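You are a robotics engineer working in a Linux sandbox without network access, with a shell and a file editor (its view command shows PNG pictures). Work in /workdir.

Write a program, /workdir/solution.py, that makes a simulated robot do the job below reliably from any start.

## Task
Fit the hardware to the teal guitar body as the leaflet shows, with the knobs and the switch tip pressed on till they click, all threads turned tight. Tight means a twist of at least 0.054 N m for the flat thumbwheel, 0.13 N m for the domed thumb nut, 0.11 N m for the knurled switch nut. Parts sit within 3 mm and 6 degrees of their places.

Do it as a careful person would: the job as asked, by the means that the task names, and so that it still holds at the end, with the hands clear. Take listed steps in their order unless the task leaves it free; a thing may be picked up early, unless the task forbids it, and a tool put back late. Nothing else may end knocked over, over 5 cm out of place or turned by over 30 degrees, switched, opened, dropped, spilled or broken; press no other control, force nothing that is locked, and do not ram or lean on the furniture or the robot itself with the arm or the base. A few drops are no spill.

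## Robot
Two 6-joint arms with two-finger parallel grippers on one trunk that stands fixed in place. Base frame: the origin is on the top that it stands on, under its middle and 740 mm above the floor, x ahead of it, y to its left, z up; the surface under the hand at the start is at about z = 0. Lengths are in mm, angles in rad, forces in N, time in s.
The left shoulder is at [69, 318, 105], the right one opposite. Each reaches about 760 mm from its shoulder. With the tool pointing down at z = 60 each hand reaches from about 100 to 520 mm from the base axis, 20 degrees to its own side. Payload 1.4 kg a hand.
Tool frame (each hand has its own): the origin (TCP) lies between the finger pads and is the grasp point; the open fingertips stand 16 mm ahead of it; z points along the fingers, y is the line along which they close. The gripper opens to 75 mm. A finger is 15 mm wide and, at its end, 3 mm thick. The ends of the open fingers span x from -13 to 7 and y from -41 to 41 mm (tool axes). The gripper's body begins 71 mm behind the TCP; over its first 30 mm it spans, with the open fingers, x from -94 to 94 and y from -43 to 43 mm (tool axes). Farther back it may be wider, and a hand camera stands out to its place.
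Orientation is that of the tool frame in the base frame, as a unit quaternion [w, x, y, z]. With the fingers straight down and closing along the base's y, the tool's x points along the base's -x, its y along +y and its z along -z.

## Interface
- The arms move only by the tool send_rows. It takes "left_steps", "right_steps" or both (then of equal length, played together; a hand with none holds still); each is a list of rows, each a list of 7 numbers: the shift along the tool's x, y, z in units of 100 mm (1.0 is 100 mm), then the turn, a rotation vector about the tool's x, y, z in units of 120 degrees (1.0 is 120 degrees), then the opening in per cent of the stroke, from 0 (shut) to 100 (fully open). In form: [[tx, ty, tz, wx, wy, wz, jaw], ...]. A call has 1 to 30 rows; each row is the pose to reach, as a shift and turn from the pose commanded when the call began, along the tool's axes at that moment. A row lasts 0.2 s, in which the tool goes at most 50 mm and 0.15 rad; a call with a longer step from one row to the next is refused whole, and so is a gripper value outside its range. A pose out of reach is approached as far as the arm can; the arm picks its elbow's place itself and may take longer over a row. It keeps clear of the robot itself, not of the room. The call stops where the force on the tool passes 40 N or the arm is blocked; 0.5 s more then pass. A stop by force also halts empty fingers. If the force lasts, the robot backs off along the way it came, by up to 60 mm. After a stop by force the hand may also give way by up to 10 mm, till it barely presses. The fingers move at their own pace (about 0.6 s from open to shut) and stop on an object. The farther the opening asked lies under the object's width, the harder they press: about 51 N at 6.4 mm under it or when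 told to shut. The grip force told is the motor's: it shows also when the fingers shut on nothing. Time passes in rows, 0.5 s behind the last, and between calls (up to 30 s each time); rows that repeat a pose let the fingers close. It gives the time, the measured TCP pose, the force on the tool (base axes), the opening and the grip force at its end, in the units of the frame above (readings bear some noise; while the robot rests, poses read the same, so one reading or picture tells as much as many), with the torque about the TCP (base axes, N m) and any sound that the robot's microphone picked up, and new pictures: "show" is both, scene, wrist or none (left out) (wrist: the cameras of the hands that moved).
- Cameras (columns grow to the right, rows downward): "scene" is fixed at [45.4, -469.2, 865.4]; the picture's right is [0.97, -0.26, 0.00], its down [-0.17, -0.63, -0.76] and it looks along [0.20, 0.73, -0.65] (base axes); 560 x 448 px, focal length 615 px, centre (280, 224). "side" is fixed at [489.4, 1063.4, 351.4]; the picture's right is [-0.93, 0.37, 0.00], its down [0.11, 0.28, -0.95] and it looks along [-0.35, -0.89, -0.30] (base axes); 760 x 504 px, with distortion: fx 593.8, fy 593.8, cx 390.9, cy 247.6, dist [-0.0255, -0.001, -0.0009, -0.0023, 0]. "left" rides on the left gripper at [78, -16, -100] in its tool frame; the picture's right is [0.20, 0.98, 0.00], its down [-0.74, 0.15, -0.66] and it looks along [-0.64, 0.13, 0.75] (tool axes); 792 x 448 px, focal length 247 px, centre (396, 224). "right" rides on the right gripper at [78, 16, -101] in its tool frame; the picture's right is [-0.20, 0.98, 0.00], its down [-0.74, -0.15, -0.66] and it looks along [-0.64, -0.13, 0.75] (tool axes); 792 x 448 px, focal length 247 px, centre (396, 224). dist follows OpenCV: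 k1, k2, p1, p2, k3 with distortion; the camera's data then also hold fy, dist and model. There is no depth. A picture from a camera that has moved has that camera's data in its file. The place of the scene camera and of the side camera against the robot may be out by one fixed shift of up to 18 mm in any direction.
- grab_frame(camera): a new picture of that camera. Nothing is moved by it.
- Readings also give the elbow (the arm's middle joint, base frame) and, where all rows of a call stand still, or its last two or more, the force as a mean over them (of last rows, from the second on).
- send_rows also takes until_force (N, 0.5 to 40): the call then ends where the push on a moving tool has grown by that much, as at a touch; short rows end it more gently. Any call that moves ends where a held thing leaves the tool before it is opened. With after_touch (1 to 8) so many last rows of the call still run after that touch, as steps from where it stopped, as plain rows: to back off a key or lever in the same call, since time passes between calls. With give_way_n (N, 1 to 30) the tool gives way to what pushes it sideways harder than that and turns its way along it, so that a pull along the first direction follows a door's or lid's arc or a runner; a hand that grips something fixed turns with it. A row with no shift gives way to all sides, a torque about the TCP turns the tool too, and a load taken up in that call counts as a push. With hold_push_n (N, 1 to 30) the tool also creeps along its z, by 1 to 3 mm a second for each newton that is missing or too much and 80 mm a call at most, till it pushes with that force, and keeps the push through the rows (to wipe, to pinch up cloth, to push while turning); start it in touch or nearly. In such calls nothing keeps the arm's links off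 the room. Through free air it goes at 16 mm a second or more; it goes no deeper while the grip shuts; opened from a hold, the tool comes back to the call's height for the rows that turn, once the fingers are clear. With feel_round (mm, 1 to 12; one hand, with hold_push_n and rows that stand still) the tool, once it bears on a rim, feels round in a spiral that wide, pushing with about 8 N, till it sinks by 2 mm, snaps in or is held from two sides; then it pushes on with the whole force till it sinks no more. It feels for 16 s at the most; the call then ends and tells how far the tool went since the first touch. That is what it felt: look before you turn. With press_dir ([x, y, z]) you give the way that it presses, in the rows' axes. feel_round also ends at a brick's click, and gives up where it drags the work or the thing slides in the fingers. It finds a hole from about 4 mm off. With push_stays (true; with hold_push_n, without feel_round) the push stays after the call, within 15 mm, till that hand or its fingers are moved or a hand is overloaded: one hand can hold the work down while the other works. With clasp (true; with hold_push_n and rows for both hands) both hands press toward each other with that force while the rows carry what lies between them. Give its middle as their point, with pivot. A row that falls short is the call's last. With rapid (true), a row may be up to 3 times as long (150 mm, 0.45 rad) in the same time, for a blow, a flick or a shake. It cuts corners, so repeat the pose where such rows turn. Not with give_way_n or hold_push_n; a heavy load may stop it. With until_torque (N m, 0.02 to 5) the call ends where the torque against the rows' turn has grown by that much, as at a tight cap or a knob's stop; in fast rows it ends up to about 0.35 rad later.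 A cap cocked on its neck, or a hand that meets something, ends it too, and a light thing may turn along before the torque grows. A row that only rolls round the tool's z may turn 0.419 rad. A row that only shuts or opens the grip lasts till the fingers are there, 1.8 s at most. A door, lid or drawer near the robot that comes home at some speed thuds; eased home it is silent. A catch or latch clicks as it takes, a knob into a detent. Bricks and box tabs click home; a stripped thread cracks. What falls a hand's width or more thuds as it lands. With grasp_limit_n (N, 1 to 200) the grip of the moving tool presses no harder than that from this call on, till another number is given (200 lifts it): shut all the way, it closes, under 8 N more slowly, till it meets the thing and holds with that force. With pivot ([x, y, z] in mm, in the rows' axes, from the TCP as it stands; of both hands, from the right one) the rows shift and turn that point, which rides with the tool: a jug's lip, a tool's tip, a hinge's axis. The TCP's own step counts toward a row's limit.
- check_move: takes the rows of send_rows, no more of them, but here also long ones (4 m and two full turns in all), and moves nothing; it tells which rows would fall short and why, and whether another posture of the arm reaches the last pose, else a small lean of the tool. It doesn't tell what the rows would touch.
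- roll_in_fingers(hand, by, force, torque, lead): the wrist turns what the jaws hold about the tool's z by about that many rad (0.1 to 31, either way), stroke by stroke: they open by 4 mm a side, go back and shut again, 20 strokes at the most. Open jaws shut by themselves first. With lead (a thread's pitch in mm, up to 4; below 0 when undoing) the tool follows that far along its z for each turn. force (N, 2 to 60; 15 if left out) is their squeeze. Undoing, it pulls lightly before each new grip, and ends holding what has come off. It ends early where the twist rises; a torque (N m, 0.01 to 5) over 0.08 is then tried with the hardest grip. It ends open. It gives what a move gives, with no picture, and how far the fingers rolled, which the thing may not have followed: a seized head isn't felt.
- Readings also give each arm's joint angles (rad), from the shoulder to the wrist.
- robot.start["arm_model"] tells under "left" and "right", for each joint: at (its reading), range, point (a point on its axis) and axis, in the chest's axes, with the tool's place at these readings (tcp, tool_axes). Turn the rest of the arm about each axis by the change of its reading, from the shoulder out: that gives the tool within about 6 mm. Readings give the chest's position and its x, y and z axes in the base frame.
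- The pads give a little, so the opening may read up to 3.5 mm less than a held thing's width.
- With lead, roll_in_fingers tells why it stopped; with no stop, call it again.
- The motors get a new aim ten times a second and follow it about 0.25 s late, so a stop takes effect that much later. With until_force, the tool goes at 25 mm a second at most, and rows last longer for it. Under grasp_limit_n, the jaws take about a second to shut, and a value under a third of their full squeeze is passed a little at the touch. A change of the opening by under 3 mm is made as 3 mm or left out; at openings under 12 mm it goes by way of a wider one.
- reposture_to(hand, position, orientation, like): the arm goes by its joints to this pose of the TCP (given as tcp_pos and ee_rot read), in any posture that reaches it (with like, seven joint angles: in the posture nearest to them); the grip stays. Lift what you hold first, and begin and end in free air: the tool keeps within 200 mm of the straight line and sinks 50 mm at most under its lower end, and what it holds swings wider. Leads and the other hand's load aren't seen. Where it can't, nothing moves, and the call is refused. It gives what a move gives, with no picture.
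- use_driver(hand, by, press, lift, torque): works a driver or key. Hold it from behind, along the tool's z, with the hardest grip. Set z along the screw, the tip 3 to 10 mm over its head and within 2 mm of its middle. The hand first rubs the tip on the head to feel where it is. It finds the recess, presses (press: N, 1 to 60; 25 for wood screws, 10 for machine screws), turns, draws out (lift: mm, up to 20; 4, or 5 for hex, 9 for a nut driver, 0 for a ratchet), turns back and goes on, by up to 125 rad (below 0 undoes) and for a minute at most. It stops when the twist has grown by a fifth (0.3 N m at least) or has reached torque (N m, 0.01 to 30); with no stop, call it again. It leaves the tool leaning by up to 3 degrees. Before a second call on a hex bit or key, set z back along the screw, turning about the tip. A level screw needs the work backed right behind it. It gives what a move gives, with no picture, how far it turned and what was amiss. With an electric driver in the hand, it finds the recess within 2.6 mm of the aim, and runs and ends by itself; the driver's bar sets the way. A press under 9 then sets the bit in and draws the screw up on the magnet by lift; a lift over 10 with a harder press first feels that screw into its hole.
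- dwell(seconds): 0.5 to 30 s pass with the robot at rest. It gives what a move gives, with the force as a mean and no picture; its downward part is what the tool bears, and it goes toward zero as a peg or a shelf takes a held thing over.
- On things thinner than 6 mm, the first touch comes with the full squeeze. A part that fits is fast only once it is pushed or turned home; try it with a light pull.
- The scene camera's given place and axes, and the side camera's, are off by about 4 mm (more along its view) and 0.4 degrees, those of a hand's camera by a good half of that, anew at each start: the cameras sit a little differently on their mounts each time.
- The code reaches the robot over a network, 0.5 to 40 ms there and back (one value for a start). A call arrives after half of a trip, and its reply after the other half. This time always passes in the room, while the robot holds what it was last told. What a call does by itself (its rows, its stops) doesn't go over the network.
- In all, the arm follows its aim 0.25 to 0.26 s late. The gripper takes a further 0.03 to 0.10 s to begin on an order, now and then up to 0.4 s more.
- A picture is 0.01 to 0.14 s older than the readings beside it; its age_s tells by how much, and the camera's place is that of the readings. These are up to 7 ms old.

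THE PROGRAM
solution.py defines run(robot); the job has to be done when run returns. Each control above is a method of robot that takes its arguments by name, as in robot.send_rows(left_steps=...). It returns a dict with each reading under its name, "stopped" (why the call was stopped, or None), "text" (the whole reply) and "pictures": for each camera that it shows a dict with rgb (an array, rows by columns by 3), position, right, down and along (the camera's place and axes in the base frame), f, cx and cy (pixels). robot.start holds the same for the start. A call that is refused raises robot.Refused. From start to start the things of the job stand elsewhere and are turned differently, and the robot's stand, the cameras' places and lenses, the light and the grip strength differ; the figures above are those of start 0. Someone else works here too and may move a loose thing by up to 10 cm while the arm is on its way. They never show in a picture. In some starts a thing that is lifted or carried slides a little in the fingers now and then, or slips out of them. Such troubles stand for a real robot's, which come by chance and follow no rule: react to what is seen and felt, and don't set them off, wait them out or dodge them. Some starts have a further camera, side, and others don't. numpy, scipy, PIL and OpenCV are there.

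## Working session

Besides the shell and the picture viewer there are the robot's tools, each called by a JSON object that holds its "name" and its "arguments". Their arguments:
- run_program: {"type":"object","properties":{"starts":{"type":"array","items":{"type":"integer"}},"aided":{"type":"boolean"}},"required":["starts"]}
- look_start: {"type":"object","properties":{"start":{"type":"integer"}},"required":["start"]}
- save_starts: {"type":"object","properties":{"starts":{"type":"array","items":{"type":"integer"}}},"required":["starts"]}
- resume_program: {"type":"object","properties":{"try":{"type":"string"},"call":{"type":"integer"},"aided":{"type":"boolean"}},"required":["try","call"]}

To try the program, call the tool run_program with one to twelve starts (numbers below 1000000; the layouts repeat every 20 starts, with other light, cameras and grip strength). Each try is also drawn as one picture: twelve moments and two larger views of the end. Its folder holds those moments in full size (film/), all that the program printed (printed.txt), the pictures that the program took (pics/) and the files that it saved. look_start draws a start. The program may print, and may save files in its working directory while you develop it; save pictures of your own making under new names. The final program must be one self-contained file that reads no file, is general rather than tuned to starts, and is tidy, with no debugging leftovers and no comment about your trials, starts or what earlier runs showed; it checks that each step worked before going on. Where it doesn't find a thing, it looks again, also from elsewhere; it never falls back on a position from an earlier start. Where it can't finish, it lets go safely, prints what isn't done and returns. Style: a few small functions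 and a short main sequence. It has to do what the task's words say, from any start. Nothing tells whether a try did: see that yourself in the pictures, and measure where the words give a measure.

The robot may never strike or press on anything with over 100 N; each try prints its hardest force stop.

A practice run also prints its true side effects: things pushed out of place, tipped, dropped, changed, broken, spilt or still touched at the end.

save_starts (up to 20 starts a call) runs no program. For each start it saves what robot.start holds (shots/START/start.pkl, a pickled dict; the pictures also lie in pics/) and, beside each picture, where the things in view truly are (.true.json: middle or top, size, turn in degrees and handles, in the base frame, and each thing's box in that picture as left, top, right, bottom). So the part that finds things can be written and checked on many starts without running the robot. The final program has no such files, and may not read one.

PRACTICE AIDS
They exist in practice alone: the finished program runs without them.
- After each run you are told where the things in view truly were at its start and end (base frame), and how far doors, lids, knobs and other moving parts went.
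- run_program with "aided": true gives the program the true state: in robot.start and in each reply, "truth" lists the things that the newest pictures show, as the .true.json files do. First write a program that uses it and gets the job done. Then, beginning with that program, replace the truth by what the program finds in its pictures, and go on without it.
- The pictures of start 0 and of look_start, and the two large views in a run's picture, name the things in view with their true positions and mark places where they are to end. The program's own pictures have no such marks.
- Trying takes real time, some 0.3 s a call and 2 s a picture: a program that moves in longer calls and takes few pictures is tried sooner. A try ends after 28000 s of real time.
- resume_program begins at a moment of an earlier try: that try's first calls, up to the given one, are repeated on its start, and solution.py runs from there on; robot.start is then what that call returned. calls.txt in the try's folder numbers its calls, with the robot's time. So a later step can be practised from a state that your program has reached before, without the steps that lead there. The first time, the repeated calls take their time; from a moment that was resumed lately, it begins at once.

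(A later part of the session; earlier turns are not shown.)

```bash
cd /workdir; sed -n '/CHECKPOINT 971/,$p' /tmp/l.txt | grep -v -E 'rows . n=[0-9]+  z=.*gap=[0-9.]+ $' | awk '/check/{c++; if (c>5) next} /turned/{n++; if (n>3 && !tq) next} {tq=/TQ/; print}' | cut -c1-200 | head -70; grep turned /tmp/l.txt | sed -n '13,50p' | awk '{printf "%d ", $2}'
```

```text
CHECKPOINT 971 11 switch tip 
 check right hand would fall short: row 1, 2, 3 (row 1: joint 6 at its end (1 is at the shoulder); short by 290.0 mm 
 check right hand would fall short: row 1, 2, 3 (row 1: the arm would meet the other arm; short by 45.0 mm and 0.052 
 check left hand would fall short: row 2, 3 (row 2: the arm would meet the robot's body; short by 15.0 mm and 0.0 rad
 check left hand would fall short: row 2, 3 (row 2: the arm would meet the robot's body; short by 20.0 mm and 0.0 rad
 off [-0.17 0.05 -0.33 0.01 -0.21 -0.09]
 #987 t=1158.5 rows l n=6 {push: 3} z=17.3 Fz=3.6 gap=23.0 
 landed [1.51 0.06]
 [view 240] held [-1.42 0.11 -0.02 0.17 0.21 29.98] like 0.88 sup 0.93
 check right hand would fall short: row 2 (row 2: the arm would meet the other arm; short by 68.0 mm and 0.0 rad; ano
 #997 t=1167.3 rows l n=8 {push: 3} z=21.5 Fz=6.4 gap=9.0 
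 off [-0.24 -0.43 -0.04 -0.27 0.12 -0.17]
 #1013 t=1186.5 rows r n=6 {push: 3} z=18.8 Fz=2.8 gap=24.8 
 landed [ 3.15 -0.59]
 off [-0.71 -0.5 0.55 -0.22 -0.05 0.12]
 #1023 t=1194.8 rows r n=6 {push: 3} z=18.7 Fz=3.7 gap=24.8 
 landed [ 0.22 -1.08]
 [view 250] held [ -0.15 -0.02 -0.02 0.04 0.34 -75.12] like 0.95 sup 0.71
 ease 0.13453473439140207 80
 [view 251] held [ -0.13 -0.01 -0.02 0.04 0.34 -75.12] like 0.94 sup 0.86
 off [ 0.59 0.86 -0.04 0.06 0.15 0.06]
 #1039 t=1209.0 rows r n=5 {push: 4} z=91.3 Fz=3.0 gap=8.6 
 AT [ 0.59 -0.7 -28.26 0.31 0.1 -0.11] in hand [-0.79 -0.84 -0.03] [-0.13 -0.01 -0.02]
 [view 256] held [ 0. 0.05 -0.02 0.04 0.34 -75.12] like 0.89 sup 0.86
 off [-1.84 1.08 1.34 -0.02 0.14 -0.12]
 #1050 t=1217.7 rows r n=5 {push: 4} z=86.1 Fz=1.1 gap=8.6 
 AT [ 0.84 0.67 -22.31 0.41 0.38 -0.37] in hand [ 0.75 -0.77 -0.03] [ 0. 0.05 -0.02]
 #1052 t=1219.5 rows r n=6 {push: 6} z=84.5 Fz=4.6 gap=8.6 
 at [ 0.4 -0.98 19.98 0.65 -0.84 0.37]
 #1053 t=1221.3 rows r n=6 {push: 6} z=81.9 Fz=5.9 gap=8.6 
 at [ 0.55 -0.82 17.73 0.69 -0.88 0.37]
 #1054 t=1223.0 rows r n=6 {push: 6} z=79.8 Fz=6.3 gap=8.6 heard: snap
 at [-0.23 -0.31 15.2 0.65 -0.84 0.48]
CHECKPOINT 1054 11 switch tip held
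 #1055 t=1225.2 rows r n=8 {push: 12} z=78.8 Fz=10.5 gap=8.6 
 at [ 0.14 -0.47 15.81 -0.28 -2.27 80.57]
 #1057 t=1227.5 rows r n=8 {push: 20} z=77.8 Fz=17.5 gap=8.6 
 at [ 0.29 -0.29 15.66 -0.52 -3.23 80.7 ]
 #1059 t=1229.7 rows r n=8 {push: 30} z=75.7 Fz=25.8 gap=8.6 
 at [ 0.44 -0.22 15.61 -1.18 -4.98 80.64]
 #1061 t=1230.7 rows r n=1 z=76.3 Fz=1.3 gap=19.4 stops so far: 1, the hardest at 40 N | stop1: the force on the tool passed its limit at 40 N (the readings are from after the stop)
 #1062 t=1231.5 rows r n=1 z=100.0 Fz=-2.3 gap=19.4 stops so far: 1, the hardest at 40 N
 #1063 t=1232.3 rows r n=1 z=132.3 Fz=-0.8 gap=19.4 stops so far: 1, the hardest at 40 N
 sits [ 0.14 -0.42 14.61 -0.02 -0.11 0.01] like 0.63
CHECKPOINT 1064 12 domed nut 
 #1066 t=1237.7 rows r n=20 z=118.8 Fz=0.5 gap=19.4 stops so far: 1, the hardest at 40 N
 #1067 t=1239.5 rows l n=6 z=124.4 Fz=1.5 gap=31.7 stops so far: 1, the hardest at 40 N
 #1068 t=1240.7 rows l n=3 z=57.6 Fz=1.0 gap=31.7 stops so far: 1, the hardest at 40 N
 [view 265] #1070 t=1242.0 rows l n=3 z=40.7 Fz=0.4 gap=31.7 stops so far: 1, the hardest at 40 N
 #1071 t=1243.5 rows l n=5 z=31.4 Fz=1.3 gap=31.7 stops so far: 1, the hardest at 40 N
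 #1073 t=1245.0 rows l n=4 z=25.7 Fz=0.0 gap=31.7 stops so far: 1, the hardest at 40 N
 #1075 t=1246.3 rows l n=3 z=22.8 Fz=0.8 gap=31.7 stops so far: 1, the hardest at 40 N
 off [-0.54 0.36 0.33 0.11 0. -0.31]
 #1077 t=1248.2 rows l n=6 {push: 3} z=18.9 Fz=4.2 gap=31.7 stops so far: 1, the hardest at 40 N
 landed [1.28 1.09]
 #1079 t=1249.3 rows l n=1 z=18.4 Fz=2.8 gap=16.6 stops so far: 1, the hardest at 40 N
 #1080 t=1250.2 rows l n=2 z=45.7 Fz=-0.5 gap=16.6 stops so far: 1, the hardest at 40 N
 [view 270] held [ -0.76 0.14 -0. -0.13 0.01 -44.64] like 0.94 sup 0.96
 ease 0.3493874438714697 180
 #1082 t=1251.5 rows l n=2 z=127.7 Fz=-2.2 gap=16.6 stops so far: 1, the hardest at 40 N
 #1083 t=1257.0 rows l n=24 z=126.9 Fz=-2.9 gap=16.6 stops so far: 1, the hardest at 40 N
 #1084 t=1257.7 rows l n=1 z=106.7 Fz=1.3 gap=16.6 stops so far: 1, the hardest at 40 N
 [view 271] held [ -1.52 -0.58 -0. -0.13 0.01 -44.64] like 0.83 sup 0.48
 #1086 t=1259.1 rows l n=3 z=104.6 Fz=0.3 gap=16.6 stops so far: 1, the hardest at 40 N
 #1087 t=1260.7 rows l n=5 z=94.5 Fz=-0.8 gap=16.6 stops so far: 1, the hardest at 40 N
 #1089 t=1262.1 rows l n=4 z=85.6 Fz=-2.2 gap=16.6 stops so far: 1, the hardest at 40 N
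 #1091 t=1263.4 rows l n=3 z=83.0 Fz=0.1 gap=16.6 stops so far: 1, the hardest at 40 N
 off [-0.36 -0.1 0.82 0.14 0.4 0.08]
 #1093 t=1265.0 rows l n=5 {push: 4} z=80.0 Fz=4.2 gap=16.6 stops so far: 1, the hardest at 40 N
 AT [ 0.02 0.67 -21.47 0.14 -0.41 -0.14] in hand [-1.18 -0.04 -0. ] [-1.52 -0.58 -0. ]
73 74 74 74 73 72 73 73 73 73 74 73 73 73 68 68 74 74 73 73 73 73 74 74 74 73 73 74 49 2 205 206 206 206 205 205 205 205 
```

View /workdir/runs/021_start0/film.png

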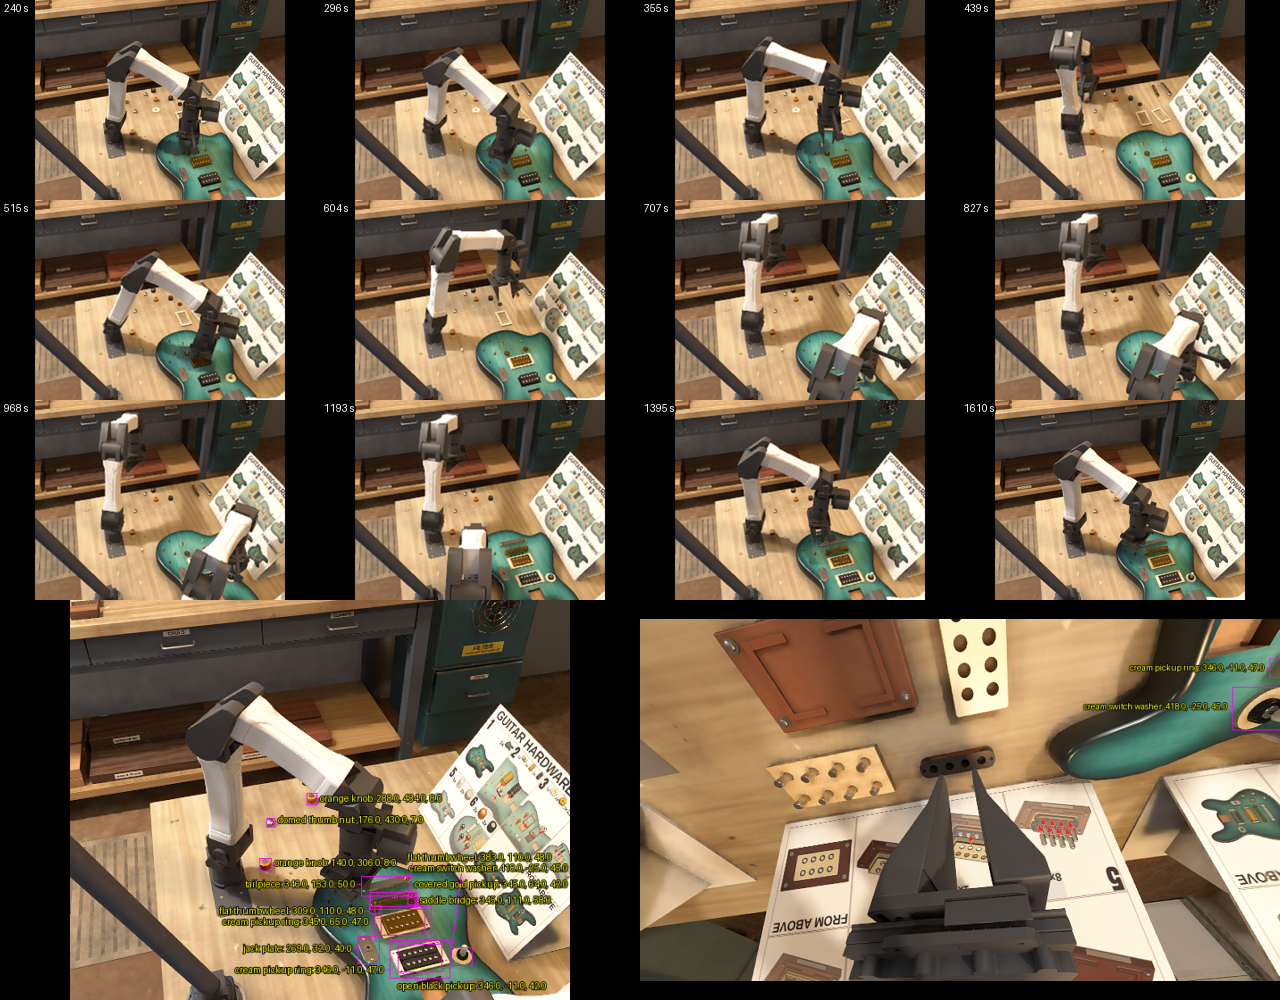

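```bash
cd /workdir; wc -l src/*; ls runs | tail -5; ls dev
```

```text
   57 src/10_geometry.py
  146 src/20_shapes.py
  174 src/30_vision.py
  189 src/40_arm.py
   97 src/50_body.py
   92 src/60_parts.py
  200 src/70_fetch.py
  136 src/80_fit.py
 1091 total
017_start0
018_start0
019_start0
020_start0
021_start0
base0.py
body0.pkl
body0.py
build.py
bundle.py
crops.py
crops2.py
dbg.py
det1.pkl
det1.py
det2.pkl
det2.py
det3.py
det4.py
det5.pkl
det5.py
dims.py
e_feel.py
e_mech.py
e_res.py
e_screw.py
e_servo.py
e_strip.py
e_survey.py
eng.py
exp_fric.py
fing.pkl
finger.py
finger2.py
fingermask.py
fric.py
geo.py
kcal.py
kin.py
lg.sh
lq.sh
mask0.npy
mont.py
reach.py
rect.py
rep.py
res.sh
sheet.py
sol.py
steps.py
t1.py
t2.py
t3.py
t4.py
t5.py
tr.py
vw.py
```

```bash
cd /workdir; cat src/10_geometry.py src/20_shapes.py
```

```text
"""Fit the hardware to the teal guitar body, in the order of the leaflet.

Everything is measured with the hand cameras, by fitting the outlines of known
shapes to the edges in a picture. Lengths are in mm and angles in degrees.
"""
import functools
import itertools
from dataclasses import dataclass, field

import cv2
import numpy as np
from scipy import fft

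inv, norm, rad = np.linalg.inv, np.linalg.norm, np.radians


class Trouble(Exception):
    """A step did not work out."""


# ------------------------------------------------------------------ poses

def twist(x):
    """The pose for a shift and a rotation vector (rad)."""
    pose = np.eye(4)
    pose[:3, :3], pose[:3, 3] = cv2.Rodrigues(np.array(x[3:], float))[0], x[:3]
    return pose


def untwist(pose):
    return np.r_[pose[:3, 3], cv2.Rodrigues(np.ascontiguousarray(pose[:3, :3]))[0].ravel()]


def shift(x=0.0, y=0.0, z=0.0):
    return twist([x, y, z, 0, 0, 0])


def turn(degrees, axis=(0, 0, 1)):
    return twist([0, 0, 0, *rad(degrees) * np.array(axis, float)])


def apply(pose, points):
    return np.asarray(points) @ pose[:3, :3].T + pose[:3, 3]


def bearing(vector):
    return np.degrees(np.arctan2(vector[1], vector[0]))


def tilt(pose):
    """The angle between a pose's z axis and the vertical."""
    return np.degrees(np.arccos(min(1.0, abs(pose[2, 2]))))


def spread(x, y, z, lean, yaw):
    """Standard deviations of a pose."""
    return np.r_[x, y, z, rad([lean, lean, yaw])]


# ------------------------------------------------------------------ shapes
# A shape is a list of convex point sets: solids, and flat marks such as holes.
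# A part stands on its origin, with its long side along x.

def disc(radius, z, x=0.0, y=0.0):
    angle = rad(np.arange(0, 360, 12))
    return np.c_[x + radius * np.cos(angle), y + radius * np.sin(angle), np.full(30, z)]


def plate(length, width, z, corner=0.0, x=0.0, y=0.0):
    angle = rad(np.arange(7.5, 360, 15))
    rim = np.c_[np.cos(angle), np.sin(angle)]
    rim = np.sign(rim) * [length / 2 - corner, width / 2 - corner] + corner * rim / rim.max()
    return np.c_[rim + [x, y], np.full(24, z)]


def lathe(profile, x=0.0, y=0.0):
    return np.vstack([disc(radius, z, x, y) for radius, z in profile])


def bar(length, width, foot, top, corner=0.0, bevel=0.0, x=0.0, y=0.0):
    return np.vstack([plate(length - 2 * cut, width - 2 * cut, z, max(corner - cut, 0), x, y)
                      for cut, z in ((0, foot), (0, top - bevel), (bevel, top))])


def peg(radius, foot, top, x, y):
    return lathe([(radius, foot), (radius, top - 1), (radius - 0.8, top)], x, y)


# A hand's frame lies between the fingertips, with z up the fingers and x away from the camera.
TCP = shift(z=15) @ turn(180, (0, 1, 0))
FINGER_CUTS = [(-6.1, 5.6, -0.1, 3.1, 1.0), (-5.9, 24.7, 0.4, 5.8, 22.9), (-6.2, 76.7, 4.3, 28.8, 79.0)]


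def fingers(gap):
    """The lower and upper halves of both fingers."""
    cuts = [np.array([[front, gap / 2 + inner, z], [front, gap / 2 + outer, z], [back, gap / 2 + inner, z]])
            for front, back, inner, outer, z in FINGER_CUTS]
    return [np.vstack(cuts[k:k + 2]) * [1, side, 1] for side in (1, -1) for k in (0, 1)]


# The body's origin is on its top, in the middle of the cavity next to the bridge.
BODY_HEIGHT = 44.0
BODY_OUTLINE = np.float32([(-148, 60), (-140, 100), (-110, 142), (-60, 166), (-10, 169), (35, 151), (75, 116), (132, 119),
                           (151, 80), (141, 10), (101, -80), (127, -190), (116, -246), (88, -256), (55, -170),
                           (-45, -155), (-85, -209), (-113, -191), (-121, -145), (-98, -70)])
BRIDGE_CAVITY, NECK_CAVITY, JACK_CAVITY, SWITCH = (0, 0), (0, -76), (-78, -32), (72, -90)
POSTS, STUDS = [(-37, 46), (37, 46)], [(-41, 88), (41, 88)]
NECK_POTS, TAIL_POTS = [(-110, 26), (-80, 58)], [(-116, 84), (-82, 122)]
CAVITIES = [plate(71.4, 39.4, 0, 0, *BRIDGE_CAVITY), plate(71.4, 39.4, 0, 0, *NECK_CAVITY),
            plate(19.4, 41.4, 0, 0, *JACK_CAVITY), plate(44, 42, 0, 0, 0, -134.1)]
PEGS = ([peg(1.9, 1.9, 22.7, *at) for at in POSTS] + [lathe([(5.1, 0), (5.1, 1.9)], *at) for at in POSTS]
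        + [peg(2.8, 0, 21.6, *at) for at in STUDS] + [peg(2.9, 2, 11.8, *at) for at in NECK_POTS + TAIL_POTS]
        + [peg(5.7, 0, 11, *SWITCH), peg(1.8, 11, 26.4, *SWITCH)])


# Least and most brightness, warmth and greenness of a finish, against the bench round it.
GOLD, CHROME = ((-9, -9, 0.07), (9, 9, 9)), ((-1, -9, -9), (9, -0.02, 0.04))
BLACK, CREAM = ((-9, -9, -9), (-0.2, 0.12, 0.05)), ((0.15, -9, -9), (9, 0.07, 0.09))
ORANGE = ((-0.5, 0.3, -9), (9, 9, 9))


@dataclass(eq=False)
class Kind:
    """A kind of part."""
    name: str
    size: tuple     # length, width and height
    finish: tuple
    solids: list    # the outlines that a camera can rely on
    marks: list     # holes and other flat outlines on them
    face: list      # its level outlines as seen from above, all at about one height
    grip: float = 0  # the height at which the fingertips hold it

    shape = property(lambda self: self.solids + self.marks)
    round = property(lambda self: self.size[0] == self.size[1])

    def footprint(self, margin=0.0, z=0.0):
        length, width = np.add(self.size[:2], 2 * margin)
        return plate(length, width, z, width / 2 if self.round else max(margin, 0) + 2)

    def volume(self):
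        return np.vstack([self.footprint(), self.footprint(0, self.size[2])])


def poles(z):
    return [disc(2.6, z, x, y) for x in range(-25, 26, 10) for y in (-9, 9)]


def holes(radius, z, apart):
    return [disc(radius, z, x) for x in (-apart / 2, apart / 2)]


def knob(name, finish):
    return Kind(name, (23.6, 23.6, 16), finish, [lathe([(11.8, 0), (11.8, 13), (11.4, 15)])], [disc(7.1, 16)],
                [disc(11.6, 15), disc(7.1, 15)])


BOBBINS = [bar(68, 18.6, 2.5, 25.3, 8.7, 0.5, 0, y) for y in (-9.2, 9.2)]
JACK = Kind('jack plate', (55, 28, 18), CHROME, [bar(55, 27.3, 12.3, 14.3, 12.3, 0.7)], [disc(3.1, 18)],
            [plate(55, 27.3, 14.3, 12.3), disc(3, 14.3)], grip=10)
GOLD_PICKUP = Kind('gold pickup', (70, 38, 26), GOLD, [bar(70, 37.8, 0, 25, 2.6, 1.5)], poles(25.3),
                   [plate(69, 37, 25, 2), *poles(25)], grip=14)
BLACK_PICKUP = Kind('black pickup', (70, 38, 26), BLACK, [bar(69.6, 37.6, 0, 2.5, 1.5), *BOBBINS], poles(25.7),
                    [plate(68, 37, 25.4, 8.7), *poles(25.4)], grip=14)
WASHER = Kind('washer', (34, 34, 4), CREAM, [lathe([(17.1, 0), (17.1, 4)])], [disc(6.2, 4)], [disc(17, 4), disc(6.2, 4)])
WHEEL = Kind('thumbwheel', (21, 21, 6), GOLD, [lathe([(10.6, 0), (10.6, 5.2), (10, 5.8)])], [disc(2.2, 5.8), disc(10.3, 5.7)],
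             [disc(10.5, 5.6), disc(2.1, 5.6)])
RING = Kind('ring', (90, 48, 8), CREAM, [bar(90, 47.8, 0, 7.6, 1.3)], [plate(71.5, 39.3, 7.6)],
            [plate(90, 48, 7.6, 1.3), plate(71.5, 39.3, 7.6)])
NUT = Kind('switch nut', (19.5, 19.5, 6), BLACK, [lathe([(9.7, 0), (9.7, 5.8)])], [], [disc(9.7, 3), disc(5.6, 3)])
TAILPIECE = Kind('tailpiece', (102, 18, 14), CHROME, [bar(102, 18, 11.5, 14, 7, 2.4)], holes(3.3, 14, 82),
                 [plate(101, 17, 13.5, 7), *holes(3.3, 13.5, 82)])
BRIDGE = Kind('bridge', (90, 14, 13), GOLD, [bar(90, 13.8, 0, 10, 6, 1)], holes(2.3, 10, 74),
              [plate(90, 14, 10, 6), *holes(2.3, 10, 74)])
TIP = Kind('switch tip', (10.4, 10.4, 16), CREAM, [lathe([(5.2, 0), (5.2, 13.2), (3.5, 16)])], [], [disc(5.2, 13)])
DOME = Kind('domed nut', (18, 18, 13), CHROME, [lathe([(8.8, 8), (8, 9.7), (6, 11.5), (3, 12.7), (0.5, 13)])], [],
            [disc(8.8, 9)])
ORANGE_KNOB, BLACK_KNOB = knob('orange knob', ORANGE), knob('black knob', BLACK)


@dataclass(eq=False)
class Step:
    """A part and its place on the body."""
    kind: Kind
    at: tuple
    entry: float        # the height of its foot where it meets its peg or rim
    seat: float         # and where it is home
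    yaw: float = 0
    torque: float = 0   # N m that make its thread tight
    clicks: bool = False

    def pose(self, height):
        return shift(*self.at, height) @ turn(self.yaw)


LEAFLET = [Step(JACK, JACK_CAVITY, 0, -12.3, yaw=90), Step(GOLD_PICKUP, BRIDGE_CAVITY, 0, -14),
           Step(BLACK_PICKUP, NECK_CAVITY, 0, -14),
           Step(WASHER, SWITCH, 11, 0), *[Step(WHEEL, at, 22.7, 1.9, torque=0.054) for at in POSTS],
           *[Step(RING, at, 8, 0) for at in (BRIDGE_CAVITY, NECK_CAVITY)],
           Step(NUT, SWITCH, 11, 4, torque=0.11), Step(TAILPIECE, (0, 88), 21.6, 0), Step(BRIDGE, (0, 46), 22.7, 7.7),
           Step(TIP, SWITCH, 26.4, 15, clicks=True), *[Step(DOME, at, 21.6, 14, torque=0.13) for at in STUDS],
           *[Step(ORANGE_KNOB, at, 11.8, 2, clicks=True) for at in NECK_POTS],
           *[Step(BLACK_KNOB, at, 11.8, 2, clicks=True) for at in TAIL_POTS]]
KINDS = list({step.kind: None for step in LEAFLET})
```

```bash
cd /workdir; cat src/30_vision.py src/40_arm.py
```

```text
# ------------------------------------------------------------------ fitting shapes to pictures

def teal(colour):
    return (colour[..., 1] - colour[..., 0]) / (colour[..., 1] + colour[..., 0] + 20)


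def sample(image, pixels):
    grid = np.asarray(pixels, np.float32).reshape(-1, np.shape(pixels)[-2], 2)
    values = cv2.remap(image, grid, None, cv2.INTER_LINEAR, borderMode=cv2.BORDER_REPLICATE)
    return values.reshape(np.shape(pixels)[:-1] + image.shape[2:])


def tones(colour):
    """Brightness, warmth (red to blue) and greenness of colours, as logarithms."""
    mix = np.float32([[0.3, 0.5, 0.2], [1, 0, -1], [-0.5, 1, -0.5]])
    return np.log(colour + np.float32(12)) @ mix.T


def grain(image, faint):
    """The direction of the edges in an image, as complex numbers of twice its angle and a size up to 1."""
    down, across = (cv2.Sobel(image, cv2.CV_32F, *order, scale=1 / 8).reshape(*image.shape[:2], -1)
                    for order in ((0, 1), (1, 0)))
    return ((across + 1j * down) ** 2).sum(2) / ((across ** 2 + down ** 2).sum(2) + faint ** 2)


def colour_grain(image):
    return grain(tones(image) * np.float32([1, 1.5, 1.5]), 0.025)


@dataclass
class Fit:
    pose: np.ndarray        # in the camera's frame
    weight: np.ndarray      # what the edges tell about a twist of that pose
    edges: int              # points of the outline that lie on an edge
    support: float          # their share of the visible outline


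class View:
    """A picture of a hand camera, with the pose of the camera."""

    def __init__(self, picture, arm):
        self.image = cv2.GaussianBlur(picture['rgb'].astype(np.float32), (0, 0), 0.6)
        self.focal, self.centre = picture['f'], np.array([picture['cx'], picture['cy']]) - 0.5
        self.joints, self.gap, self.camera = arm.joints, arm.gap, arm.hand @ arm.mount
        self.hidden = np.zeros(self.image.shape[:2], np.uint8)
        self.hidden[300:, 170:620] = 1
        self.hide(fingers(self.gap), inv(arm.mount))

    def grain(self):
        lines = colour_grain(self.image)
        return np.dstack([lines.real, lines.imag])

    def bench_tones(self):
        colours = tones(self.image[:200:4, ::4]).reshape(-1, 3)
        wooden = (colours[:, 1] > 0.1) & (colours[:, 2] < 0.1)
        return np.median(colours[wooden] if wooden.any() else colours, axis=0)

    def project(self, pose, points):
        points = apply(pose, points)
        return points[..., :2] / np.maximum(points[..., 2:], 5) * self.focal + self.centre

    def hull(self, pose, points):
        return cv2.convexHull(np.round(self.project(pose, points)).astype(np.int32))

    def hide(self, shape, pose):
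        for solid in shape:
            cv2.fillConvexPoly(self.hidden, self.hull(pose, solid), 1)
            cv2.polylines(self.hidden, [self.hull(pose, solid)], True, 1, 5)

    def shows(self, pixels):
        inside = ((pixels > 3) & (pixels < np.array(self.hidden.shape[::-1]) - 4)).all(-1)
        column, row = np.moveaxis(np.where(inside[..., None], pixels + 0.5, 0).astype(int), -1, 0)
        return inside & (self.hidden[row, column] == 0)

    def outline(self, shape, pose, screens=()):
        """Visible points on a shape's outlines, and their outward normals in the picture."""
        heights = np.full(self.hidden.shape, -1e3, np.float32)
        for solid in sorted([*shape, *screens], key=lambda points: points[:, 2].max()):
            if np.ptp(solid[:, 2]) > 0 and apply(pose, solid)[:, 2].min() > 10:
                cv2.fillConvexPoly(heights, self.hull(pose, solid), solid[:, 2].max())
        found = [np.zeros((0, 6))]
        for solid in shape:
            if apply(pose, solid)[:, 2].min() > 10:
                pixels = self.project(pose, solid)
                start = cv2.convexHull(pixels.astype(np.float32), returnPoints=False).ravel()
                end = np.roll(start, -1)
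                side = pixels[end] - pixels[start]
                length = norm(side, axis=1) + 1e-9
                along = np.arange(1, min(length.sum(), 3000), 2.0)
                k = np.searchsorted(np.cumsum(length), along)
                share = 1 - (np.cumsum(length)[k] - along) / length[k]
                points = solid[start[k]] + share[:, None] * (solid[end[k]] - solid[start[k]])
                normals = side[k, ::-1] * [1, -1] / length[k, None]
                found.append(np.c_[points, normals, np.full(len(k), solid[:, 2].max())])
        points, normals, top = np.split(np.vstack(found), [3, 5], axis=1)
        pixels = self.project(pose, points)
        seen = np.flatnonzero(self.shows(pixels))
        outer, inner = (heights[tuple(np.round(pixels[seen] + step * normals[seen]).astype(int).T[::-1])]
                        for step in (2.5, -1.5))
        seen = seen[(outer < points[seen, 2] + 0.5) & (inner < top[seen, 0] + 0.1)]
        return points[seen], normals[seen]

    def edges(self, pixels, normals, reach, on_teal):
        """How far along each normal the likeliest edge lies, and how strong it is."""
        steps = np.arange(-reach - 3, reach + 3.1, 0.5)
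        line, across = pixels[:, None] + steps[:, None] * normals[:, None], normals[:, None, ::-1] * [1, -1]
        colours = sum(sample(self.image, line + side * across) for side in (-1, 0, 1)) / 3
        slope = norm(colours[:, 6:-4] - colours[:, 4:-6], axis=2)
        inner, outer, steps = colours[:, 1:-9], colours[:, 9:-1], steps[5:-5]
        strength = slope / np.sqrt(20 + (inner + outer).mean(2) / 2)
        if on_teal:
            strength *= np.clip((teal(outer) - teal(inner)) / 0.15, 0, 1) * np.clip(teal(outer) / 0.1 + 0.5, 0, 1)
            strength *= np.clip((0.12 - teal(inner)) / 0.1, 0, 1)
        peaks = (slope[:, 1:-1] >= slope[:, 2:]) & (slope[:, 1:-1] > slope[:, :-2])
        strength = strength[:, 1:-1] * peaks * np.exp(-(steps[1:-1] / reach) ** 2)
        row, best = np.arange(len(pixels)), strength.argmax(1)
        left, middle, right = (slope[row, best + k] for k in range(3))
        return steps[best + 1] + 0.25 * (left - right) / np.minimum(left - 2 * middle + right, -1e-6), strength[row, best]

    def fit(self, shape, guess, doubt, reaches=(4, 3, 2, 2), screens=(), on_teal=False, start=None):
        """Move a shape from a guessed pose, no further than doubt suggests, onto the picture's edges."""
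        pose = guess if start is None else start
        for reach in reaches:
            points, normals = self.outline(shape, pose, screens)
            if len(points) < 6:
                return Fit(pose, np.zeros((6, 6)), 0, 0.0)
            pixels = self.project(pose, points)
            offset, strength = self.edges(pixels, normals, reach, on_teal)
            goal, trust = (pixels * normals).sum(1) + offset, np.clip(strength / 0.6 - 0.5, 0, 1)
            for _ in range(3):
                seen = apply(pose, points)
                error = goal - (self.project(pose, points) * normals).sum(1)
                pull = np.c_[normals, -(normals * seen[:, :2]).sum(1) / seen[:, 2]] * self.focal / seen[:, 2:]
                pull = pull @ pose[:3, :3]
                slopes = np.c_[pull, np.cross(points, pull)]
                weights = trust / (1 + (4 * error / reach) ** 2) / (reach / 2) ** 2
                weight = slopes.T @ (slopes * weights[:, None])
                away = untwist(inv(guess) @ pose) / doubt ** 2
                pose = pose @ twist(np.linalg.solve(weight + np.diag(doubt ** -2), slopes.T @ (weights * error) - away))
        hits = trust * (abs(error) < 0.9)
        return Fit(pose, weight, int(hits.sum()), hits.mean())

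    def agreement(self, shape, pose, screens=()):
        """How well the picture's edges run along each point of a shape's outlines, from -1 to 1."""
        points, normals = self.outline(shape, pose, screens)
        if len(points) < 4:
            return np.zeros(1)
        pixels, expected = self.project(pose, points), (normals @ [1, -1j]) ** 2
        return np.max([(sample(self.grain, pixels + side * normals) @ [1, 1j] * expected).real for side in (-0.5, 0.5)], 0)

    def snap(self, kind, pose, xs, ys):
        """A part's pose, shifted within its own plane to where its outlines best match the picture."""
        points, normals = self.outline(kind.shape, pose)
        if len(points) < 4:
            return pose
        shifts = np.array(list(itertools.product(xs, ys, [0])))
        pixels = self.project(pose, points + shifts[:, None])
        match = (sample(self.grain, pixels) @ [1, 1j] * (normals @ [1, -1j]) ** 2).real * self.shows(pixels)
        return pose @ shift(*shifts[match.mean(1).argmax()])

    def likeness(self, kind, pose):
        """How much a part at a pose looks like the picture, up to 1."""
        whole = self.agreement(kind.shape, pose).mean()
        return min(whole, self.agreement(kind.marks, pose, kind.solids).mean() + 0.25) if kind.marks else whole

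    def from_above(self, image, xs, ys, z):
        """An image of this view, redrawn on a level grid at height z; and where that is seen."""
        grid = np.stack(np.broadcast_arrays(xs[:, None], ys[None], z), -1)
        pixels = self.project(inv(self.camera), grid)
        return sample(image, pixels), self.shows(pixels)


# ------------------------------------------------------------------ arms

JOINTS = [0, 1, 3, 4, 5, 6]
STROKE = 75.0
ROW_UNITS = np.r_[[100] * 3, rad([120] * 3)]
TRAVEL_HEIGHT = 110.0
LINK_MASSES = np.array([0, 1.5, 1.0, 0.5, 0.4, 0.8])
# Joint offsets, sag per N m, the hand's seat and the arm's foot, as far as they are likely to be off.
LIKELY_ERRORS = np.r_[rad([2] * 6), rad([0.3] * 6), spread(0.5, 0.5, 0.5, 0.3, 0.3), spread(0.5, 0.5, 0.5, 0.1, 0.1)]


def squared(pose):
    """The pose with exactly square axes."""
    left, _, right = np.linalg.svd(pose[:3, :3])
    return np.block([[left @ right, pose[:3, 3:]], [pose[3]]])


class Arm:
    """One arm. Its poses are true ones: the errors of its readings are allowed for."""

    def __init__(self, robot, side):
        self.robot, self.side, self.reply = robot, side, robot.start
        model, chest = robot.start['arm_model'][side], np.array(robot.start['chest position'])
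        self.zero, self.limits, self.pivots, self.axes = (np.array(model[key], float)[JOINTS]
                                                          for key in ('at', 'range', 'point', 'axis'))
        self.pivots += chest
        self.flange = shift(*model['tcp'] + chest)
        self.flange[:3, :3] = np.transpose(model['tool_axes'])
        self.flange = squared(self.flange) @ inv(TCP)
        picture = robot.start['pictures'][side]
        camera = shift(*picture['position'])
        camera[:3, :3] = np.c_[picture['right'], picture['down'], picture['along']]
        self.mount = inv(self.reading) @ squared(camera)
        self.errors = np.zeros(len(LIKELY_ERRORS))
        self.home, self.opening, self.partner = self.joints, STROKE, None

    joints = property(lambda self: np.array(self.reply[self.side + '_joint angles'])[JOINTS])
    gap = property(lambda self: self.reply[self.side + '_finger_gap'])
    force = property(lambda self: np.array(self.reply[self.side + '_contact_force']))
    reading = property(lambda self: self.chain(self.joints)[0])
    hand = property(lambda self: self.hand_at(self.joints))
    foot = property(lambda self: self.pivots[0, :2])

    def chain(self, joints):
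        """The hand's pose, the joints' axes and points on them, as the robot reckons them."""
        pose, axes, pivots = np.eye(4), [], []
        for angle, axis, pivot in zip(joints - self.zero, self.axes, self.pivots):
            axes.append(pose[:3, :3] @ axis)
            pivots.append(apply(pose, pivot))
            step = twist([0, 0, 0, *axis * angle])
            step[:3, 3] = pivot - step[:3, :3] @ pivot
            pose = pose @ step
        return pose @ self.flange, np.array(axes), np.array(pivots)

    def hand_at(self, joints):
        offsets, sag, seat, foot = self.errors.reshape(4, 6)
        pose, axes, pivots = self.chain(joints)
        centres = (pivots + np.vstack([pivots[1:], apply(pose, [-10, 0, 75])])) / 2
        levers = np.triu(np.ones((6, 6))) * LINK_MASSES
        moments = levers @ centres - levers.sum(1)[:, None] * pivots
        torques = (axes * np.cross(moments, [0, 0, -9.81e-3])).sum(1)
        pose = self.chain(joints + offsets + sag * torques)[0] @ twist(seat)
        return shift(*self.foot) @ twist(foot) @ shift(*-self.foot) @ pose

    def joints_for(self, goal, margin=0.0):
        """Joint readings that put the hand at a pose, or None if it is out of reach."""
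        out = bearing(goal[:2, 3] - self.foot)
        roll = (bearing(goal[:3, 0]) - out + 180) % 360 - 180
        joints = np.array([rad(out) * self.axes[0, 2], 0.5, 1.4, 1.2, 1.57, rad(roll) * np.sign(self.axes[5, 2])])
        for _ in range(25):
            pose, (_, axes, pivots) = self.hand_at(joints), self.chain(joints)
            error = np.r_[goal[:3, 3] - pose[:3, 3], 200 * untwist(goal @ inv(pose))[3:]]
            if norm(error) < 0.05:
                inside = (joints > self.limits[:, 0] + margin) & (joints < self.limits[:, 1] - margin)
                return joints if inside.all() and joints[2] > 0.25 else None
            slopes = np.c_[np.cross(axes, pose[:3, 3] - pivots), 200 * axes].T
            step = np.linalg.solve(slopes.T @ slopes + 10 * np.eye(6), slopes.T @ error)
            joints = joints + step / max(1, abs(step).max() / 0.4)
        return None

    def leaning(self, goal, degrees):
        """The pose leant outward, about its own origin, by so many degrees."""
        out = rad(bearing(goal[:2, 3] - self.foot))
        return shift(*goal[:3, 3]) @ turn(degrees, (np.sin(out), -np.cos(out), 0)) @ shift(*-goal[:3, 3]) @ goal

    def rows(self, start, poses):
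        return [[*map(float, untwist(inv(start @ TCP) @ pose @ TCP) / ROW_UNITS), self.opening / STROKE * 100]
                for pose in poses]

    def play(self, poses, **options):
        """Command poses, given as the robot reckons them, one to a row. The arm keeps its present lag."""
        start = self.reading
        for first in range(0, len(poses), 30):
            batch = poses[first:first + 30]
            self.reply = self.robot.send_rows(**{self.side + '_steps': self.rows(start, batch)}, **options)
            start = batch[-1]
            if self.reply['stopped']:
                return False
        return True

    def line(self, start, end, step):
        move = untwist(inv(start) @ end)
        count = int(max(norm(move[:3]) / step, norm(move[3:]) / 0.14)) + 1
        return [start @ twist(move * k / count) for k in range(1, count + 1)]

    def solve(self, goal):
        joints = self.joints_for(goal)
        if joints is None:
            raise Trouble('a pose is out of reach')
        return joints

    def reckoned(self, goal):
        return self.chain(self.solve(goal))[0]

    def move(self, *goals, step=30, **options):
        """Go through poses in straight lines."""
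        poses = [self.reading]
        for goal in goals:
            poses += self.line(poses[-1], self.reckoned(goal), step)
        return self.play(poses[1:], **options)

    def steer(self, aim, sight):
        """Come down on a pose from 20 mm over it. Every joint keeps turning one way, so that its friction stays
        the same, and the aim is corrected by sight at each stop."""
        slant = self.solve(shift(z=9) @ aim()) - self.solve(aim())
        slant[[0, 4, 5]] = 1e-3
        slant = np.sign(slant) * np.maximum(abs(slant), rad(0.8))
        for share, rows in ((2, 3), (1, 5), (0.35, 4), (0, 3)):
            route = np.linspace(self.joints, self.solve(aim()) + share * slant, rows + 1)
            poses = [self.chain(joints)[0] for joints in route]
            self.play([pose for pair in zip(poses, poses[1:]) for pose in self.line(*pair, 30)])
            if share < 2:
                sight(self.look())
        log('    off', show(inv(aim()) @ self.hand))

    def allows(self, *goals):
        """Whether the robot would go through these poses, after rising over the first."""
        over = self.chain(self.aloft(shift(z=TRAVEL_HEIGHT - goals[0][2, 3]) @ goals[0]))[0]
        rows = self.rows(self.reading, [over, *map(self.reckoned, goals)])
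        text = self.robot.check_move(**{self.side + '_steps': rows})['text']
        if 'every row' not in text: log('    check', text[:110])
        return 'every row is in reach' in text or 'the other arm' in text

    def set_fingers(self, opening, **options):
        self.opening = float(np.clip(opening, 0, STROKE))
        self.play([self.reading], **options)

    def press(self, force, rows, **options):
        """Sink till the hand bears down with a force."""
        down = (self.hand @ TCP)[2, :3] * -1
        return self.play([self.reading] * rows, hold_push_n=force, press_dir=down.tolist(), **options)

    def swing(self, joints, **options):
        """Go by the joints, without dipping on the way."""
        start, poses = self.joints, [self.reading]
        low, high = self.chain(start)[0], self.chain(joints)[0]
        route = []
        for share in np.linspace(0, 1, 121)[1:]:
            between = start + share * (joints - start)
            pose = self.chain(between)[0]
            dip = low[2, 3] + share * (high[2, 3] - low[2, 3]) - pose[2, 3]
            between[1] -= max(dip, 0) / max(norm(pose[:2, 3] - self.foot), 150)
            route.append(self.chain(between)[0])
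        for pose, following in zip(route, route[1:]):
            if len(self.line(poses[-1], following, 45)) > 1:
                poses += self.line(poses[-1], pose, 47)
        return self.play(poses[1:] + self.line(poses[-1], high, 47), **options)

    def park(self):
        if abs(self.joints - self.home).max() > 0.1:
            self.swing(self.home)

    def travel(self, joints):
        """Swing through free air, with the other arm out of the way."""
        self.partner.park()
        return self.swing(joints)

    def aloft(self, goal):
        """Joints that hold the hand at or over a pose, leaning as much as that takes."""
        for lean in range(0, 50, 4):
            joints = self.joints_for(self.leaning(goal, lean), 0.04)
            if joints is not None:
                return joints
        raise Trouble('a pose is out of reach')

    def look(self):
        return View(self.robot.grab_frame(camera=self.side)['pictures'][self.side], self)
```

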